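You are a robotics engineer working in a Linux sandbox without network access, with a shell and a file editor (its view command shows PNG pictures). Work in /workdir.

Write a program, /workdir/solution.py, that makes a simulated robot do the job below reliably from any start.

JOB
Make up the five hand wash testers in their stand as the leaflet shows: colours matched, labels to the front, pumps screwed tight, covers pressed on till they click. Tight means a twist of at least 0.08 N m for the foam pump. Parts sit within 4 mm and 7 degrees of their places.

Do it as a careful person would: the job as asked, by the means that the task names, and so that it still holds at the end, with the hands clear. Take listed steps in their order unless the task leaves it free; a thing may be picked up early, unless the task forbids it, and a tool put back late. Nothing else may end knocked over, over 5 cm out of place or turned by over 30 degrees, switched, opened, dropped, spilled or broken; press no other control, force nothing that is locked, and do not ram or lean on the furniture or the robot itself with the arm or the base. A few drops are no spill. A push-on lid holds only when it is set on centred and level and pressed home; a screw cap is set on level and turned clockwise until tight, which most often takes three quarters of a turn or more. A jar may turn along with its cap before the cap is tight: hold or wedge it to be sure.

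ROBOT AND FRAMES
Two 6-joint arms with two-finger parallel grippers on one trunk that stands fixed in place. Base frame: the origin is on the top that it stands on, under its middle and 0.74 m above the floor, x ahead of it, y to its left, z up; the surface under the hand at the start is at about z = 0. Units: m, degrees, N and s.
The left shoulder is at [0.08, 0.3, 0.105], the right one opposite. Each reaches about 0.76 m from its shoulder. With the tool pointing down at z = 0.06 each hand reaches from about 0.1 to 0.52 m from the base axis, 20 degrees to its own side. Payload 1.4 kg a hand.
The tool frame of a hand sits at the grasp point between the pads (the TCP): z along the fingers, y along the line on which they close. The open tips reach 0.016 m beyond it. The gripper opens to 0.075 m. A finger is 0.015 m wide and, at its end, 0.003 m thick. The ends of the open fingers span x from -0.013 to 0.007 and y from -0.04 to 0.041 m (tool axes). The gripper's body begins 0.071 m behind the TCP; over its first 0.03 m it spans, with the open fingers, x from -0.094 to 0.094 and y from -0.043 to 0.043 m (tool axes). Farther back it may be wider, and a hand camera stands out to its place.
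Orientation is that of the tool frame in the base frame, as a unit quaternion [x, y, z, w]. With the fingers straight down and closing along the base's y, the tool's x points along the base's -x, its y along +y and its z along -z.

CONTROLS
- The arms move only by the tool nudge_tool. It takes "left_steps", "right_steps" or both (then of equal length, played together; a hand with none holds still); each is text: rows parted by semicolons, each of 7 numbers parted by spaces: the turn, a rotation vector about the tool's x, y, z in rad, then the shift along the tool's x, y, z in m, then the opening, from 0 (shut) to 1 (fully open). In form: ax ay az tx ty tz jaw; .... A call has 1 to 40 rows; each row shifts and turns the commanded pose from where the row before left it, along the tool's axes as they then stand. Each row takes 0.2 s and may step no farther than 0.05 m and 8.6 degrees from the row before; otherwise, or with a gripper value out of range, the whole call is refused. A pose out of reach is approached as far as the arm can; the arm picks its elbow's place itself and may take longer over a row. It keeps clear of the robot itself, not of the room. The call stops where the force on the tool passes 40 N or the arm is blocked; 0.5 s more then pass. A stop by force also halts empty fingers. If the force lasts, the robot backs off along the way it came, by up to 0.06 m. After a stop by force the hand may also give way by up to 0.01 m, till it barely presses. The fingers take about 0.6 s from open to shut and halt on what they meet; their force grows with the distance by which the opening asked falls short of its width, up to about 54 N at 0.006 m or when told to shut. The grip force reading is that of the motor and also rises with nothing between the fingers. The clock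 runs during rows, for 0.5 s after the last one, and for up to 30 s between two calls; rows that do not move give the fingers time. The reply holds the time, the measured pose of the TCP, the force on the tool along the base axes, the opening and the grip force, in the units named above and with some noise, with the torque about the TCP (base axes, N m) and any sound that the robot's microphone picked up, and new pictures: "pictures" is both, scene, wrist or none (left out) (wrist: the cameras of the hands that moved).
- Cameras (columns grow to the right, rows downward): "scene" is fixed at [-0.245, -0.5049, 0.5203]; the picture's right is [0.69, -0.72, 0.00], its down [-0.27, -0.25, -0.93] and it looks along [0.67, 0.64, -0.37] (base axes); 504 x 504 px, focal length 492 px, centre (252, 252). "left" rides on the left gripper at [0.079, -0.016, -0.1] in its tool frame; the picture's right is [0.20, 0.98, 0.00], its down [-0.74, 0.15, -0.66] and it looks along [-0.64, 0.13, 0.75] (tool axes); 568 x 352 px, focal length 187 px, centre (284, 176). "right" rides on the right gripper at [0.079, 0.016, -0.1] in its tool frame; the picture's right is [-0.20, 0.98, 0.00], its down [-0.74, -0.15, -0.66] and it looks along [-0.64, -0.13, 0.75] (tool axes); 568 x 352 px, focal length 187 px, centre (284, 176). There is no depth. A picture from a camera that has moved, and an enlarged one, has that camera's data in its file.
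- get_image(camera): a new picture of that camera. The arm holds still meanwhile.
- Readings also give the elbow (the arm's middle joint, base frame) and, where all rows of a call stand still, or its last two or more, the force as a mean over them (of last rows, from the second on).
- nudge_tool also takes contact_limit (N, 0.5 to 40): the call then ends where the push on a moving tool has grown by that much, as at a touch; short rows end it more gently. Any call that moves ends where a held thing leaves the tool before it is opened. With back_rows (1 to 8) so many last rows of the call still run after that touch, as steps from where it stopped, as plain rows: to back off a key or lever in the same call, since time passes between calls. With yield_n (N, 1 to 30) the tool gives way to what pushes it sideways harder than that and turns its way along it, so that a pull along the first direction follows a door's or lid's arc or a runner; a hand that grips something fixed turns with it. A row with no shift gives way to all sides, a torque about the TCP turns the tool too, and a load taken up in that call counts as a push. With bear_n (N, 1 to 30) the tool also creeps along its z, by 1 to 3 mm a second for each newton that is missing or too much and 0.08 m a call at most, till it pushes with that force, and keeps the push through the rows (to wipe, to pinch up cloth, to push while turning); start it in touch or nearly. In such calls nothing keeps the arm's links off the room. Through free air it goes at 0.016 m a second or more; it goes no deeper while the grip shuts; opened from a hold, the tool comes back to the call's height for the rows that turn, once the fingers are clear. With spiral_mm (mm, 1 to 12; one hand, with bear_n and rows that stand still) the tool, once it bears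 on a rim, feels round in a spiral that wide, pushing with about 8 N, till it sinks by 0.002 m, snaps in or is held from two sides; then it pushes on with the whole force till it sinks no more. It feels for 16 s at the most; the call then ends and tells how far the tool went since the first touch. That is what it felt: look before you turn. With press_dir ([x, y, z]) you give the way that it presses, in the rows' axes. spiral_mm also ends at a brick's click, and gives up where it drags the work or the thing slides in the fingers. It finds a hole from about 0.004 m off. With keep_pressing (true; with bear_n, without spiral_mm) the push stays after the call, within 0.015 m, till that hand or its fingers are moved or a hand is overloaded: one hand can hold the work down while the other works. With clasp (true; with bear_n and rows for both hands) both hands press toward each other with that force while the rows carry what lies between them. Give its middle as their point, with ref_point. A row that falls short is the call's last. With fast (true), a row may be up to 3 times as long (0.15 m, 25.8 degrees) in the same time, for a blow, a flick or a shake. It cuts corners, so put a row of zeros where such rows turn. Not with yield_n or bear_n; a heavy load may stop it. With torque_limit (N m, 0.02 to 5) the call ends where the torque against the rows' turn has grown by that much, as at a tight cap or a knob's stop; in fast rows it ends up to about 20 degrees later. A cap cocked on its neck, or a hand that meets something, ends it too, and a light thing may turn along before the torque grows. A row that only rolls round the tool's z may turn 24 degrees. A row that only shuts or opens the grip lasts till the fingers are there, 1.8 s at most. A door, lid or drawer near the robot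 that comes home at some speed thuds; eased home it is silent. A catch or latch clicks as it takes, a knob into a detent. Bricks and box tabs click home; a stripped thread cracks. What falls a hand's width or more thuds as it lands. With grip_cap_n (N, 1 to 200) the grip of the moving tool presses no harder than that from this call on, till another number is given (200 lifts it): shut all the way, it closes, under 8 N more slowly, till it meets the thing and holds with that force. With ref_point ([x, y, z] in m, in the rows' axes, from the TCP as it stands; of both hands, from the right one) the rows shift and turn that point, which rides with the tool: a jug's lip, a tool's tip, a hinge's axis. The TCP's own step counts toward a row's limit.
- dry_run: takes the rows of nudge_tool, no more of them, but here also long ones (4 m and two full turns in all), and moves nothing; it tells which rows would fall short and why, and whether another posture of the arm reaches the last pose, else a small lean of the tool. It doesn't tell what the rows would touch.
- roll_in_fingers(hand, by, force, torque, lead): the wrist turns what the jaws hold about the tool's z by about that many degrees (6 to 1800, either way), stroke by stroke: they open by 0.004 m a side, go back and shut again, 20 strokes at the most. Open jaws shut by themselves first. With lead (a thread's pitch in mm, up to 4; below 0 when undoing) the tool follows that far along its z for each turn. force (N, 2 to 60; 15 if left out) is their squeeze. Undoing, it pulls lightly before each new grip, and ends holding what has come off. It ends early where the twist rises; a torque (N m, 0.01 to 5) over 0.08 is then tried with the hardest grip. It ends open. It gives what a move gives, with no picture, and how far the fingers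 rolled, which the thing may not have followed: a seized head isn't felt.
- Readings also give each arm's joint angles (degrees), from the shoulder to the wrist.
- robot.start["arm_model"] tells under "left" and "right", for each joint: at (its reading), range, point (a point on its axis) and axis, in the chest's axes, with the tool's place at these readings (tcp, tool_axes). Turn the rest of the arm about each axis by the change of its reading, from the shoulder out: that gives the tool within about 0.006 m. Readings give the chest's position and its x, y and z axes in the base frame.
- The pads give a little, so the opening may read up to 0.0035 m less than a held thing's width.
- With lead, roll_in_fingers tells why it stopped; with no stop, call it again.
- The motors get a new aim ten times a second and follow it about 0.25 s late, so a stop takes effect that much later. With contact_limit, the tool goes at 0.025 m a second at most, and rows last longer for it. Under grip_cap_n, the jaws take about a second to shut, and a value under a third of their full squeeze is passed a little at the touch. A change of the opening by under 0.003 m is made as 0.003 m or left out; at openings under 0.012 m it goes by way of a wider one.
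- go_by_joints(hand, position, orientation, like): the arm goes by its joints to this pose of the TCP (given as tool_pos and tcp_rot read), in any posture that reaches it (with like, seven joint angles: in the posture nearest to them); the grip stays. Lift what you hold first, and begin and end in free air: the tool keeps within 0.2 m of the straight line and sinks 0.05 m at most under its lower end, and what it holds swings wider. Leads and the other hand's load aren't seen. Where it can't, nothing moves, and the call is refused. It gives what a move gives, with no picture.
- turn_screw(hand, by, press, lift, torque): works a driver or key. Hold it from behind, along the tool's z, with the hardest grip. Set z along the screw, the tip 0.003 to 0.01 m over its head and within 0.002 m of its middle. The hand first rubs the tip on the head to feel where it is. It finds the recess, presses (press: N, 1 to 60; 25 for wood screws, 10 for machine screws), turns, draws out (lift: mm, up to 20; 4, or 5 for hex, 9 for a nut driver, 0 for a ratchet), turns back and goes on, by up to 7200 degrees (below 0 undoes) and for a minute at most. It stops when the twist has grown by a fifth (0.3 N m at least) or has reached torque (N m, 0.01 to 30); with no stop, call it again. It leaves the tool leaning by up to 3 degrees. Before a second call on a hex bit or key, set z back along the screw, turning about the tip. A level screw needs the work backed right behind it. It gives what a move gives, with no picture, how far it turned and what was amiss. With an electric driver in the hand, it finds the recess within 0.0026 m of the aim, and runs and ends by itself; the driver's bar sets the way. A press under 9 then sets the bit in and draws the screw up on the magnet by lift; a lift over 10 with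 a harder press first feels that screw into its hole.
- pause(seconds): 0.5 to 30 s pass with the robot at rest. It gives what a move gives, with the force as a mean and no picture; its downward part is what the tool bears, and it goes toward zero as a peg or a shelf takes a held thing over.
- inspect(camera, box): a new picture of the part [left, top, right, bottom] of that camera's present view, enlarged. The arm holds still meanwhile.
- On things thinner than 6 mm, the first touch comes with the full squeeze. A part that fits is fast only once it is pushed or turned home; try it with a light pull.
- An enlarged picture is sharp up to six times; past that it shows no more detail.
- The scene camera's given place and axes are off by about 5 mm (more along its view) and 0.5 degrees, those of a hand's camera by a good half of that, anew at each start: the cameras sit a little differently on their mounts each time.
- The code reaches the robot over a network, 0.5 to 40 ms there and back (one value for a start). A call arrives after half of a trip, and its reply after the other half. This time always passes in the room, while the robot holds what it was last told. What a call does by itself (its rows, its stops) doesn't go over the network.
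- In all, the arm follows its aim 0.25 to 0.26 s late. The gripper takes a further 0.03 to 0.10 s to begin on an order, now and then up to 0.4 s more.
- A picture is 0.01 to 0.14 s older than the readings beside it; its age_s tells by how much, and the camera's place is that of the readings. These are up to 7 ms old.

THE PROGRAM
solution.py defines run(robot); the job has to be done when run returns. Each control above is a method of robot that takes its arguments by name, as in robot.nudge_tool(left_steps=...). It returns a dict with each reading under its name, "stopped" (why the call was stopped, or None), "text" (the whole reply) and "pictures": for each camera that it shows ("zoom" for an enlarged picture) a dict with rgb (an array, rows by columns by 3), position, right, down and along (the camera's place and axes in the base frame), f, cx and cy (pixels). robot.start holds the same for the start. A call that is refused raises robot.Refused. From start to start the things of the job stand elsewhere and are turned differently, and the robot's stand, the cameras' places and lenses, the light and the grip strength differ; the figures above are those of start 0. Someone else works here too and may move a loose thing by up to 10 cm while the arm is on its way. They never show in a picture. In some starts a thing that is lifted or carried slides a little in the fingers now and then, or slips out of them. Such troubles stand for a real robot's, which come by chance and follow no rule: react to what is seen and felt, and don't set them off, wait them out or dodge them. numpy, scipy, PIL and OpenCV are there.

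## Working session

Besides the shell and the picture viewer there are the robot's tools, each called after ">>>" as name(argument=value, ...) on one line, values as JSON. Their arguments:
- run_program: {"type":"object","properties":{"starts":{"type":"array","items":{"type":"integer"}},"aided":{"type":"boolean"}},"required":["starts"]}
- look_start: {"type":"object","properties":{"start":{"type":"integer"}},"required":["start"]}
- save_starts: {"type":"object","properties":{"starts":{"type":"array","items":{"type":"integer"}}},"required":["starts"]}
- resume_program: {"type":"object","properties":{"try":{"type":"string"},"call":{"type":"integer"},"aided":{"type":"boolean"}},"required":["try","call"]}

Start 0 reads:
time: 0.0
left_tool_pos: [0.3965, 0.2946, 0.1235]
left_tcp_rot: [0.0, 1.0, -0.005, -0.008]
left_contact_force: [-0.1, -0.2, -0.6]
left_ft_torque: [0.03, 0.03, -0.02]
left_width: 0.0749
left_grip_force: 0.0
left_joint angles: [0.6, 25.3, 0.0, 74.0, 81.6, 89.4, 0.6]
left_elbow: [0.193, 0.2991, 0.344]
right_tool_pos: [0.3959, -0.2953, 0.1283]
right_tcp_rot: [0.002, 1.0, 0.004, -0.014]
right_contact_force: [0.4, 0.3, 1.3]
right_ft_torque: [-0.01, 0.01, 0.0]
right_width: 0.0749
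right_grip_force: 0.0
right_joint angles: [0.5, 26.0, 0.0, 72.0, 83.6, 89.5, 0.7]
right_elbow: [0.1959, -0.2989, 0.3419]
chest position: [-0.0002, 0.0001, 0.105]
chest axes: [[1.0, 0.0, 0.0], [0.0, 1.0, 0.0], [0.0, 0.0, 1.0]]
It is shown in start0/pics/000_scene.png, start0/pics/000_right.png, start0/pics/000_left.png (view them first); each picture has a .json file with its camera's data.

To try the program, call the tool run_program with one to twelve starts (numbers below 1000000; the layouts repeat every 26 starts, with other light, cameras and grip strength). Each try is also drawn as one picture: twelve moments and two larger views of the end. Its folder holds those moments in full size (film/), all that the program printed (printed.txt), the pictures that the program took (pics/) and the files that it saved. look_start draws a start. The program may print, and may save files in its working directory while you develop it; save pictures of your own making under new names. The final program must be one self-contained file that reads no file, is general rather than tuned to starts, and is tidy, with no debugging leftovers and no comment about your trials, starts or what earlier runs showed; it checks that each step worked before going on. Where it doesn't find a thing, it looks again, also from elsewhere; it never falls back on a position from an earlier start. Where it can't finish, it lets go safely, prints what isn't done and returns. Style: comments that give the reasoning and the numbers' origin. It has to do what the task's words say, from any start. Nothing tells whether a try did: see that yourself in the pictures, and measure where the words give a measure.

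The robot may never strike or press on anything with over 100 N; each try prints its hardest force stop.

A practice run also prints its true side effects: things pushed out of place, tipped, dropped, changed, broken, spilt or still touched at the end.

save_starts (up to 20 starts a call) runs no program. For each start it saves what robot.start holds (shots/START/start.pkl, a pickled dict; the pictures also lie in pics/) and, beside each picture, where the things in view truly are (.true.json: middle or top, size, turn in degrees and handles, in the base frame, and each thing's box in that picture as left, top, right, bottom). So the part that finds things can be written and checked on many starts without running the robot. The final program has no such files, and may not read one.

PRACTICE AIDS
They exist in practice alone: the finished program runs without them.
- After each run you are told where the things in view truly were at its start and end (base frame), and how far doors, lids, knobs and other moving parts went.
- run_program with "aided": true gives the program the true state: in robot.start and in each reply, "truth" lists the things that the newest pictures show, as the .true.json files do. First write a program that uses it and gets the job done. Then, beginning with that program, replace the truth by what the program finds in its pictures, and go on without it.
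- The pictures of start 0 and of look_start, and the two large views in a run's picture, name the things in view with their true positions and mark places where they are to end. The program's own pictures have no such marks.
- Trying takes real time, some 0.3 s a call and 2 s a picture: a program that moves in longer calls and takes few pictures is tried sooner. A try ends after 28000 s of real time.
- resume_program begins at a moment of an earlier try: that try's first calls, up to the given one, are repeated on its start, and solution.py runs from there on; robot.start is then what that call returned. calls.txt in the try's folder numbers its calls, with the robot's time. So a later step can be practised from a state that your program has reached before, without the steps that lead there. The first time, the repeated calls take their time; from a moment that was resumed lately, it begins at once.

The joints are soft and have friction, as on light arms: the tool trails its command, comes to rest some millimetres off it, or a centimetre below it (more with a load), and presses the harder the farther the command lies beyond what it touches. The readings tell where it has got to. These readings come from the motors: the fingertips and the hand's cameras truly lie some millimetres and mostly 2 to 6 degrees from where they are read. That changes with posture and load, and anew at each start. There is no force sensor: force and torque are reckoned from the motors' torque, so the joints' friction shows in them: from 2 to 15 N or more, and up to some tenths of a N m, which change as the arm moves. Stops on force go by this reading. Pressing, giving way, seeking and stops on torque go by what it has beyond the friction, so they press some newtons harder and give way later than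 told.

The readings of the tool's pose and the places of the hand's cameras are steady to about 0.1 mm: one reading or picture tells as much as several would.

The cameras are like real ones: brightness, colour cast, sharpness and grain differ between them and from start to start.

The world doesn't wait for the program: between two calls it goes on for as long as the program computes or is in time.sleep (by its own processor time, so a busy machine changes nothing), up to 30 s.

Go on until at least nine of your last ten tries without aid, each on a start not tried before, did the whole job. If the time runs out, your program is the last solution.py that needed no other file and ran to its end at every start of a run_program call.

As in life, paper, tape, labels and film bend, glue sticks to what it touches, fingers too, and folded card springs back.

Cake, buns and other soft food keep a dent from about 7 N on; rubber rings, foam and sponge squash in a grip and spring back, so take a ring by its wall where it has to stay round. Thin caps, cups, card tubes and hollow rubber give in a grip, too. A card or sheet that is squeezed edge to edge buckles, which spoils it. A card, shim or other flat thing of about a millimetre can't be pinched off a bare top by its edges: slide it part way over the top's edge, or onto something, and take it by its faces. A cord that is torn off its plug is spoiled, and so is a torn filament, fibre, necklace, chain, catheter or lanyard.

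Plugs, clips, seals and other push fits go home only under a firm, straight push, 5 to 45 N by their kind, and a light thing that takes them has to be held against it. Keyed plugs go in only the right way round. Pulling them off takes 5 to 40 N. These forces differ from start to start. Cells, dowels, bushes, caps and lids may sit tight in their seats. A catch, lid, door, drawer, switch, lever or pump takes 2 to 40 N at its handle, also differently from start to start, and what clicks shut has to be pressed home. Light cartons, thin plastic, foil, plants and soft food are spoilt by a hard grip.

```bash
cd /workdir; ls -laR . | head -50; for f in start0/pics/*.json; do echo $f; cat $f; echo; done; nproc; free -g; python3 -c "import cv2,scipy,numpy;print(cv2.__version__,scipy.__version__,numpy.__version__)"
```

```text
.:
total 16
drwxr-xr-x  4 agent agent 4096 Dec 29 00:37 .
drwxr-xr-x 22 root  root  4096 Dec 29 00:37 ..
drwxr-xr-x  2 agent agent 4096 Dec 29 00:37 pics
drwxr-xr-x  3 agent agent 4096 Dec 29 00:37 start0

./pics:
total 8
drwxr-xr-x 2 agent agent 4096 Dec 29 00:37 .
drwxr-xr-x 4 agent agent 4096 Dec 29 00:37 ..

./start0:
total 12
drwxr-xr-x 3 agent agent 4096 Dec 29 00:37 .
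drwxr-xr-x 4 agent agent 4096 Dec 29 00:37 ..
drwxr-xr-x 2 agent agent 4096 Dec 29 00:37 pics

./start0/pics:
total 1040
drwxr-xr-x 2 agent agent   4096 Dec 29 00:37 .
drwxr-xr-x 3 agent agent   4096 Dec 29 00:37 ..
-rw-r--r-- 1 agent agent    197 Jan  1  1970 000_left.json
-rw-r--r-- 1 agent agent 322311 Jan  1  1970 000_left.png
-rw-r--r-- 1 agent agent    198 Jan  1  1970 000_right.json
-rw-r--r-- 1 agent agent 298994 Jan  1  1970 000_right.png
-rw-r--r-- 1 agent agent    198 Jan  1  1970 000_scene.json
-rw-r--r-- 1 agent agent 418209 Jan  1  1970 000_scene.png
start0/pics/000_left.json
{"position": [0.3196, 0.2787, 0.2256], "right": [-0.2035, 0.9791, -0.0068], "down": [0.7491, 0.1602, 0.6428], "along": [0.6304, 0.1256, -0.766], "f": 186.6, "cx": 284.0, "cy": 176.0, "age_s": 0.02}
start0/pics/000_right.json
{"position": [0.32, -0.2799, 0.2298], "right": [0.2067, 0.9785, 0.0018], "down": [0.7567, -0.1609, 0.6336], "along": [0.6202, -0.1295, -0.7737], "f": 186.6, "cx": 284.0, "cy": 176.0, "age_s": 0.046}
start0/pics/000_scene.json
{"position": [-0.245, -0.5049, 0.5203], "right": [0.6919, -0.722, 0.0], "down": [-0.2655, -0.2544, -0.9299], "along": [0.6714, 0.6434, -0.3677], "f": 492.1, "cx": 252.0, "cy": 252.0, "age_s": 0.037}
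2
               total        used        free      shared  buff/cache   available
Mem:               3           0           3           0           0           3
Swap:              0           0           0
4.12.0 1.16.1 2.3.5
```

View /workdir/start0/pics/000_scene.png

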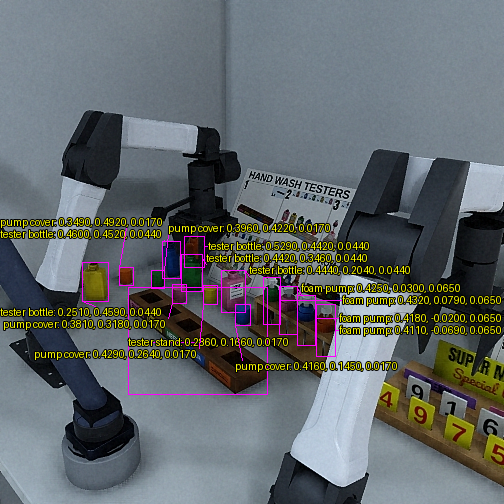

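View /workdir/start0/pics/000_right.png

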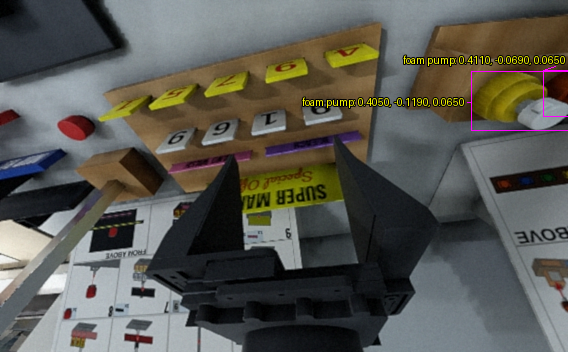

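View /workdir/start0/pics/000_left.png

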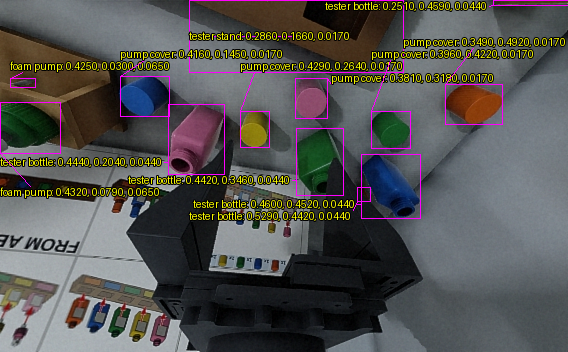

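>>> save_starts(starts=[0,1,2,3,4,5,6,7,8,9,10,11,12])

```text
shots/0: start.pkl, pics/000_scene.true.json, pics/000_right.true.json, pics/000_left.true.json
shots/1: start.pkl, pics/000_scene.true.json, pics/000_right.true.json, pics/000_left.true.json
shots/2: start.pkl, pics/000_scene.true.json, pics/000_right.true.json, pics/000_left.true.json
shots/3: start.pkl, pics/000_scene.true.json, pics/000_right.true.json, pics/000_left.true.json
shots/4: start.pkl, pics/000_scene.true.json, pics/000_right.true.json, pics/000_left.true.json
shots/5: start.pkl, pics/000_scene.true.json, pics/000_right.true.json, pics/000_left.true.json
shots/6: start.pkl, pics/000_scene.true.json, pics/000_right.true.json, pics/000_left.true.json
shots/7: start.pkl, pics/000_scene.true.json, pics/000_right.true.json, pics/000_left.true.json
shots/8: start.pkl, pics/000_scene.true.json, pics/000_right.true.json, pics/000_left.true.json
shots/9: start.pkl, pics/000_scene.true.json, pics/000_right.true.json, pics/000_left.true.json
shots/10: start.pkl, pics/000_scene.true.json, pics/000_right.true.json, pics/000_left.true.json
shots/11: start.pkl, pics/000_scene.true.json, pics/000_right.true.json, pics/000_left.true.json
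shots/12: start.pkl, pics/000_scene.true.json, pics/000_right.true.json, pics/000_left.true.json
```

>>> look_start(start=1)

```text
time: 0.0
left_tool_pos: [0.3993, 0.2945, 0.1165]
left_tcp_rot: [-0.001, 1.0, -0.006, -0.001]
left_contact_force: [0.1, -0.1, 0.3]
left_ft_torque: [0.0, -0.01, 0.0]
left_width: 0.075
left_grip_force: 0.0
left_joint angles: [0.5, 25.1, 0.0, 75.9, 79.2, 89.3, 0.6]
left_elbow: [0.1918, 0.299, 0.3439]
right_tool_pos: [0.3969, -0.295, 0.1221]
right_tcp_rot: [0.003, 1.0, 0.004, -0.014]
right_contact_force: [-0.1, 0.1, 0.4]
right_ft_torque: [0.01, 0.02, 0.01]
right_width: 0.075
right_grip_force: 0.1
right_joint angles: [0.5, 26.1, 0.0, 73.4, 82.1, 89.5, 0.8]
right_elbow: [0.1962, -0.299, 0.342]
chest position: [-0.0, 0.0, 0.1049]
chest axes: [[1.0, 0.0, 0.0], [0.0, 1.0, 0.0], [0.0, 0.0, 1.0]]
pictures: runs/002_start1/pics/000_scene.png, runs/002_start1/pics/000_right.png, runs/002_start1/pics/000_left.png
```

```bash
cd /workdir; ls -R shots/0; cat shots/0/pics/000_scene.true.json; echo; python3 -c "
import pickle
s=pickle.load(open('shots/0/start.pkl','rb'))
for k,v in s.items():
    if k=='pictures':
        for c,p in v.items(): print(c,{a:(b if a!='rgb' else b.shape) for a,b in p.items()})
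    else: print(k,':',v)
"
```

```text
shots/0:
pics
start.pkl

shots/0/pics:
000_left.json
000_left.png
000_left.true.json
000_right.json
000_right.png
000_right.true.json
000_scene.json
000_scene.png
000_scene.true.json
{"time_s": 0.0, "things": [{"name": "tester stand", "centre": [0.286, 0.166, 0.017], "size": [0.39, 0.07, 0.034], "yaw": -97.0, "tilt": 0, "foot_top_z": [0.0, 0.034], "box": [128, 287, 267, 394]}, {"name": "tester bottle", "centre": [0.444, 0.204, 0.044], "size": [0.046, 0.032, 0.087], "yaw": -13.0, "tilt": 0, "foot_top_z": [0.0, 0.087], "box": [221, 270, 245, 312]}, {"name": "tester bottle", "centre": [0.251, 0.459, 0.044], "size": [0.046, 0.032, 0.087], "yaw": 131.0, "tilt": 0, "foot_top_z": [0.0, 0.087], "box": [82, 262, 108, 301]}, {"name": "tester bottle", "centre": [0.442, 0.346, 0.044], "size": [0.046, 0.032, 0.087], "yaw": 136.0, "tilt": 0, "foot_top_z": [0.0, 0.087], "box": [181, 254, 202, 291]}, {"name": "tester bottle", "centre": [0.46, 0.452, 0.044], "size": [0.046, 0.032, 0.087], "yaw": 71.0, "tilt": 0, "foot_top_z": [0.0, 0.087], "box": [162, 241, 180, 278]}, {"name": "tester bottle", "centre": [0.529, 0.442, 0.044], "size": [0.046, 0.032, 0.087], "yaw": -170.0, "tilt": 0, "foot_top_z": [0.0, 0.087], "box": [184, 236, 204, 267]}, {"name": "foam pump", "centre": [0.425, 0.03, 0.065], "size": [0.033, 0.033, 0.102], "yaw": -98.0, "tilt": 0, "foot_top_z": [0.014, 0.116], "box": [279, 286, 297, 334]}, {"name": "pump cover", "centre": [0.381, 0.318, 0.017], "size": [0.032, 0.031, 0.034], "yaw": 85.0, "tilt": 0, "foot_top_z": [0.0, 0.034], "box": [172, 284, 186, 303]}, {"name": "foam pump", "centre": [0.405, -0.119, 0.065], "size": [0.033, 0.033, 0.102], "yaw": -48.0, "tilt": 0, "foot_top_z": [0.014, 0.116]}, {"name": "pump cover", "centre": [0.429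, 0.264, 0.017], "size": [0.032, 0.031, 0.034], "yaw": 111.0, "tilt": 0, "foot_top_z": [0.0, 0.034], "box": [203, 285, 217, 304]}, {"name": "foam pump", "centre": [0.432, 0.079, 0.065], "size": [0.033, 0.033, 0.102], "yaw": 2.0, "tilt": 0, "foot_top_z": [0.014, 0.116], "box": [263, 277, 280, 324]}, {"name": "pump cover", "centre": [0.396, 0.422, 0.017], "size": [0.032, 0.031, 0.034], "yaw": 76.0, "tilt": 0, "foot_top_z": [0.0, 0.034], "box": [151, 270, 164, 288]}, {"name": "foam pump", "centre": [0.418, -0.02, 0.065], "size": [0.033, 0.033, 0.102], "yaw": 52.0, "tilt": 0, "foot_top_z": [0.014, 0.116], "box": [297, 295, 315, 345]}, {"name": "pump cover", "centre": [0.416, 0.145, 0.017], "size": [0.032, 0.031, 0.034], "yaw": 96.0, "tilt": 0, "foot_top_z": [0.0, 0.034], "box": [235, 304, 250, 325]}, {"name": "foam pump", "centre": [0.411, -0.069, 0.065], "size": [0.033, 0.033, 0.102], "yaw": 102.0, "tilt": 0, "foot_top_z": [0.014, 0.116], "box": [316, 304, 335, 356]}, {"name": "pump cover", "centre": [0.349, 0.492, 0.017], "size": [0.032, 0.031, 0.034], "yaw": -128.0, "tilt": 0, "foot_top_z": [0.0, 0.034], "box": [119, 267, 133, 285]}]}
stopped : None
text : time: 0.0
left_tool_pos: [0.3965, 0.2946, 0.1235]
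left_tcp_rot: [0.0, 1.0, -0.005, -0.008]
left_contact_force: [-0.1, -0.2, -0.6]
left_ft_torque: [0.03, 0.03, -0.02]
left_width: 0.0749
left_grip_force: 0.0
left_joint angles: [0.6, 25.3, 0.0, 74.0, 81.6, 89.4, 0.6]
left_elbow: [0.193, 0.2991, 0.344]
right_tool_pos: [0.3959, -0.2953, 0.1283]
right_tcp_rot: [0.002, 1.0, 0.004, -0.014]
right_contact_force: [0.4, 0.3, 1.3]
right_ft_torque: [-0.01, 0.01, 0.0]
right_width: 0.0749
right_grip_force: 0.0
right_joint angles: [0.5, 26.0, 0.0, 72.0, 83.6, 89.5, 0.7]
right_elbow: [0.1959, -0.2989, 0.3419]
chest position: [-0.0002, 0.0001, 0.105]
chest axes: [[1.0, 0.0, 0.0], [0.0, 1.0, 0.0], [0.0, 0.0, 1.0]]
time : 0.0
left_tool_pos : [0.3965, 0.2946, 0.1235]
left_tcp_rot : [0.0, 1.0, -0.005, -0.008]
left_contact_force : [-0.1, -0.2, -0.6]
left_ft_torque : [0.03, 0.03, -0.02]
left_width : 0.0749
left_grip_force : 0.0
left_joint angles : [0.6, 25.3, 0.0, 74.0, 81.6, 89.4, 0.6]
left_elbow : [0.193, 0.2991, 0.344]
right_tool_pos : [0.3959, -0.2953, 0.1283]
right_tcp_rot : [0.002, 1.0, 0.004, -0.014]
right_contact_force : [0.4, 0.3, 1.3]
right_ft_torque : [-0.01, 0.01, 0.0]
right_width : 0.0749
right_grip_force : 0.0
right_joint angles : [0.5, 26.0, 0.0, 72.0, 83.6, 89.5, 0.7]
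right_elbow : [0.1959, -0.2989, 0.3419]
chest position : [-0.0002, 0.0001, 0.105]
chest axes : [[1.0, 0.0, 0.0], [0.0, 1.0, 0.0], [0.0, 0.0, 1.0]]
scene {'position': array([-0.245 , -0.5049,  0.5203]), 'right': array([ 0.6919, -0.722 ,  0.    ]), 'down': array([-0.2655, -0.2544, -0.9299]), 'along': array([ 0.6714,  0.6434, -0.3677]), 'f': 492.1, 'cx': 252.0, 'cy': 252.0, 'age_s': 0.037, 'rgb': (504, 504, 3)}
right {'position': array([ 0.32  , -0.2799,  0.2298]), 'right': array([0.2067, 0.9785, 0.0018]), 'down': array([ 0.7567, -0.1609,  0.6336]), 'along': array([ 0.6202, -0.1295, -0.7737]), 'f': 186.6, 'cx': 284.0, 'cy': 176.0, 'age_s': 0.046, 'rgb': (352, 568, 3)}
left {'position': array([0.3196, 0.2787, 0.2256]), 'right': array([-0.2035,  0.9791, -0.0068]), 'down': array([0.7491, 0.1602, 0.6428]), 'along': array([ 0.6304,  0.1256, -0.766 ]), 'f': 186.6, 'cx': 284.0, 'cy': 176.0, 'age_s': 0.02, 'rgb': (352, 568, 3)}
arm_model : {'left': {'at': [0.55, 25.32, 0.0, 74.04, 81.57, 89.43, 0.55], 'range': [[-148.0, 173.0], [-88.0, 118.0], [0.0, 0.0], [2.0, 175.0], [-88.0, 88.0], [2.0, 178.0], [-118.0, 118.0]], 'point': [[0.06, 0.3, -0.0409], [0.08, 0.2998, 0.0], [0.08, 0.2998, 0.0], [0.1929, 0.2987, 0.2387], [0.4444, 0.2963, 0.258], [0.4827, 0.2959, 0.1834], [0.4426, 0.296, 0.1488]], 'axis': [[0.0, 0.0, -1.0], [0.0097, 1.0, 0.0], [0.0, 0.0, 0.0], [0.0097, 1.0, 0.0], [0.0097, 1.0, 0.0], [0.9998, -0.0097, -0.0161], [0.0162, 0.0098, 0.9998]], 'slides': [False, False, False, False, False, False, False], 'tcp': [0.3965, 0.2947, 0.0185], 'tool_axes': [[-0.9999, 0.0, 0.0162], [-0.0001, 1.0, -0.0098], [-0.0162, -0.0098, -0.9998]]}, 'right': {'at': [0.46, 26.05, 0.0, 72.0, 83.59, 89.51, 0.68], 'range': [[-148.0, 173.0], [-88.0, 118.0], [0.0, 0.0], [2.0, 175.0], [-88.0, 88.0], [2.0, 178.0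], [-118.0, 118.0]], 'point': [[0.06, -0.3, -0.0409], [0.08, -0.2998, 0.0], [0.08, -0.2998, 0.0], [0.1959, -0.2989, 0.2372], [0.4469, -0.2969, 0.2623], [0.4843, -0.2966, 0.1872], [0.4438, -0.2966, 0.1531]], 'axis': [[0.0, 0.0, 1.0], [-0.0079, 1.0, 0.0], [0.0, 0.0, 0.0], [-0.0079, 1.0, 0.0], [-0.0079, 1.0, 0.0], [-0.9996, -0.0079, 0.0287], [-0.0287, 0.0083, -0.9996]], 'slides': [False, False, False, False, False, False, False], 'tcp': [0.396, -0.2954, 0.0234], 'tool_axes': [[-0.9996, 0.004, 0.0288], [0.0042, 1.0, 0.0082], [-0.0287, 0.0083, -0.9996]]}}
```

View /workdir/runs/002_start1/pics/000_scene.png

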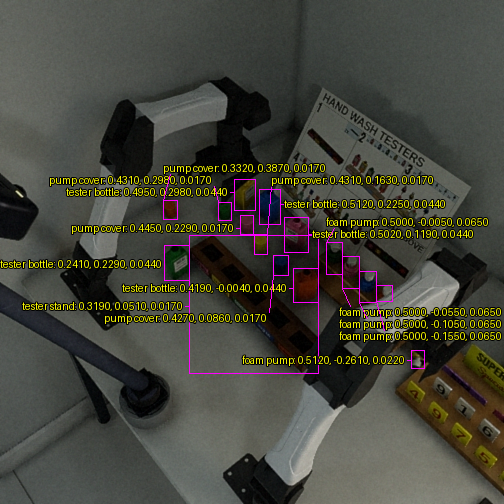

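>>> save_starts(starts=[13,14,15,16,17,18,19,20,21,22,23,24,25,26,27])

```text
shots/13: start.pkl, pics/000_scene.true.json, pics/000_right.true.json, pics/000_left.true.json
shots/14: start.pkl, pics/000_scene.true.json, pics/000_right.true.json, pics/000_left.true.json
shots/15: start.pkl, pics/000_scene.true.json, pics/000_right.true.json, pics/000_left.true.json
shots/16: start.pkl, pics/000_scene.true.json, pics/000_right.true.json, pics/000_left.true.json
shots/17: start.pkl, pics/000_scene.true.json, pics/000_right.true.json, pics/000_left.true.json
shots/18: start.pkl, pics/000_scene.true.json, pics/000_right.true.json, pics/000_left.true.json
shots/19: start.pkl, pics/000_scene.true.json, pics/000_right.true.json, pics/000_left.true.json
shots/20: start.pkl, pics/000_scene.true.json, pics/000_right.true.json, pics/000_left.true.json
shots/21: start.pkl, pics/000_scene.true.json, pics/000_right.true.json, pics/000_left.true.json
shots/22: start.pkl, pics/000_scene.true.json, pics/000_right.true.json, pics/000_left.true.json
shots/23: start.pkl, pics/000_scene.true.json, pics/000_right.true.json, pics/000_left.true.json
shots/24: start.pkl, pics/000_scene.true.json, pics/000_right.true.json, pics/000_left.true.json
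shots/25: start.pkl, pics/000_scene.true.json, pics/000_right.true.json, pics/000_left.true.json
shots/26: start.pkl, pics/000_scene.true.json, pics/000_right.true.json, pics/000_left.true.json
shots/27: start.pkl, pics/000_scene.true.json, pics/000_right.true.json, pics/000_left.true.json
```

```bash
cd /workdir; mkdir -p dev; cat > dev/mont.py <<'E'
import pickle,numpy as np,cv2,sys
def L(i): return pickle.load(open(f'/workdir/shots/{i}/start.pkl','rb'))
ids=list(range(0,9))
ims=[L(i)['pictures']['scene']['rgb'] for i in ids]
print([im.shape for im in ims])
ims=[cv2.resize(im,(504,504)) for im in ims]
M=np.vstack([np.hstack(ims[r*3:r*3+3]) for r in range(3)])
cv2.imwrite('dev/m.png',M[:,:,::-1])
for i in range(13):
    s=L(i);print(i,{c:(p['position'],p['f'],p['rgb'].shape) for c,p in s['pictures'].items()}, s['chest position'])
E
python3 dev/mont.py
```

```text
[(504, 504, 3), (504, 504, 3), (504, 504, 3), (504, 504, 3), (504, 504, 3), (504, 504, 3), (504, 504, 3), (504, 504, 3), (504, 504, 3)]
0 {'scene': (array([-0.245 , -0.5049,  0.5203]), 492.1, (504, 504, 3)), 'right': (array([ 0.32  , -0.2799,  0.2298]), 186.6, (352, 568, 3)), 'left': (array([0.3196, 0.2787, 0.2256]), 186.6, (352, 568, 3))} [-0.0002, 0.0001, 0.105]
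1 {'scene': (array([-0.204 , -0.5661,  1.1958]), 649.2, (504, 504, 3)), 'right': (array([ 0.3205, -0.2791,  0.2232]), 186.6, (352, 568, 3)), 'left': (array([0.3206, 0.2788, 0.2175]), 186.6, (352, 568, 3))} [-0.0, 0.0, 0.1049]
2 {'scene': (array([ 0.0745, -0.4448,  0.8887]), 509.1, (504, 504, 3)), 'right': (array([ 0.3221, -0.2801,  0.2212]), 186.6, (352, 568, 3)), 'left': (array([0.3218, 0.2786, 0.218 ]), 186.6, (352, 568, 3))} [-0.0001, 0.0001, 0.105]
3 {'scene': (array([-0.0146, -0.3906,  0.9055]), 621.0, (504, 504, 3)), 'right': (array([ 0.322 , -0.2792,  0.2218]), 186.6, (352, 568, 3)), 'left': (array([0.3207, 0.2795, 0.2108]), 186.6, (352, 568, 3))} [0.0, 0.0002, 0.1049]
4 {'scene': (array([-0.0385, -0.2584,  1.3489]), 692.4, (504, 504, 3)), 'right': (array([ 0.3213, -0.2795,  0.223 ]), 186.6, (352, 568, 3)), 'left': (array([0.3174, 0.2797, 0.2137]), 186.6, (352, 568, 3))} [0.0001, -0.0001, 0.1049]
5 {'scene': (array([-0.0769, -0.4714,  0.8007]), 652.6, (504, 504, 3)), 'right': (array([ 0.3215, -0.2802,  0.2217]), 186.6, (352, 568, 3)), 'left': (array([0.3203, 0.2784, 0.2174]), 186.6, (352, 568, 3))} [0.0, 0.0001, 0.1053]
6 {'scene': (array([ 0.0481, -0.0168,  1.0517]), 587.5, (504, 504, 3)), 'right': (array([ 0.3229, -0.2817,  0.2265]), 186.6, (352, 568, 3)), 'left': (array([0.3184, 0.2797, 0.2321]), 186.6, (352, 568, 3))} [-0.0, -0.0001, 0.105]
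7 {'scene': (array([ 0.0166, -0.3624,  0.9279]), 596.5, (504, 504, 3)), 'right': (array([ 0.3228, -0.2789,  0.2206]), 186.6, (352, 568, 3)), 'left': (array([0.3206, 0.28  , 0.2153]), 186.6, (352, 568, 3))} [0.0001, 0.0002, 0.105]
8 {'scene': (array([-0.0264, -0.3707,  0.9174]), 634.9, (504, 504, 3)), 'right': (array([ 0.3217, -0.2791,  0.2217]), 186.6, (352, 568, 3)), 'left': (array([0.32  , 0.2784, 0.2171]), 186.6, (352, 568, 3))} [-0.0, -0.0001, 0.1049]
9 {'scene': (array([-0.128 , -0.4237,  0.8709]), 649.1, (504, 504, 3)), 'right': (array([ 0.3229, -0.2802,  0.2206]), 186.6, (352, 568, 3)), 'left': (array([0.3214, 0.2793, 0.217 ]), 186.6, (352, 568, 3))} [0.0001, -0.0001, 0.105]
10 {'scene': (array([ 0.0065, -0.4012,  0.8603]), 554.6, (504, 504, 3)), 'right': (array([ 0.321 , -0.28  ,  0.2231]), 186.6, (352, 568, 3)), 'left': (array([0.3202, 0.2787, 0.2185]), 186.6, (352, 568, 3))} [-0.0001, 0.0001, 0.1049]
11 {'scene': (array([-0.1637, -0.3449,  0.8694]), 692.4, (504, 504, 3)), 'right': (array([ 0.3222, -0.2778,  0.221 ]), 186.6, (352, 568, 3)), 'left': (array([0.3202, 0.2798, 0.2186]), 186.6, (352, 568, 3))} [-0.0, 0.0001, 0.1049]
12 {'scene': (array([ 0.0545, -0.4194,  0.8747]), 627.3, (504, 504, 3)), 'right': (array([ 0.3226, -0.2796,  0.2211]), 186.6, (352, 568, 3)), 'left': (array([0.3216, 0.2795, 0.2114]), 186.6, (352, 568, 3))} [0.0001, 0.0001, 0.105]
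```

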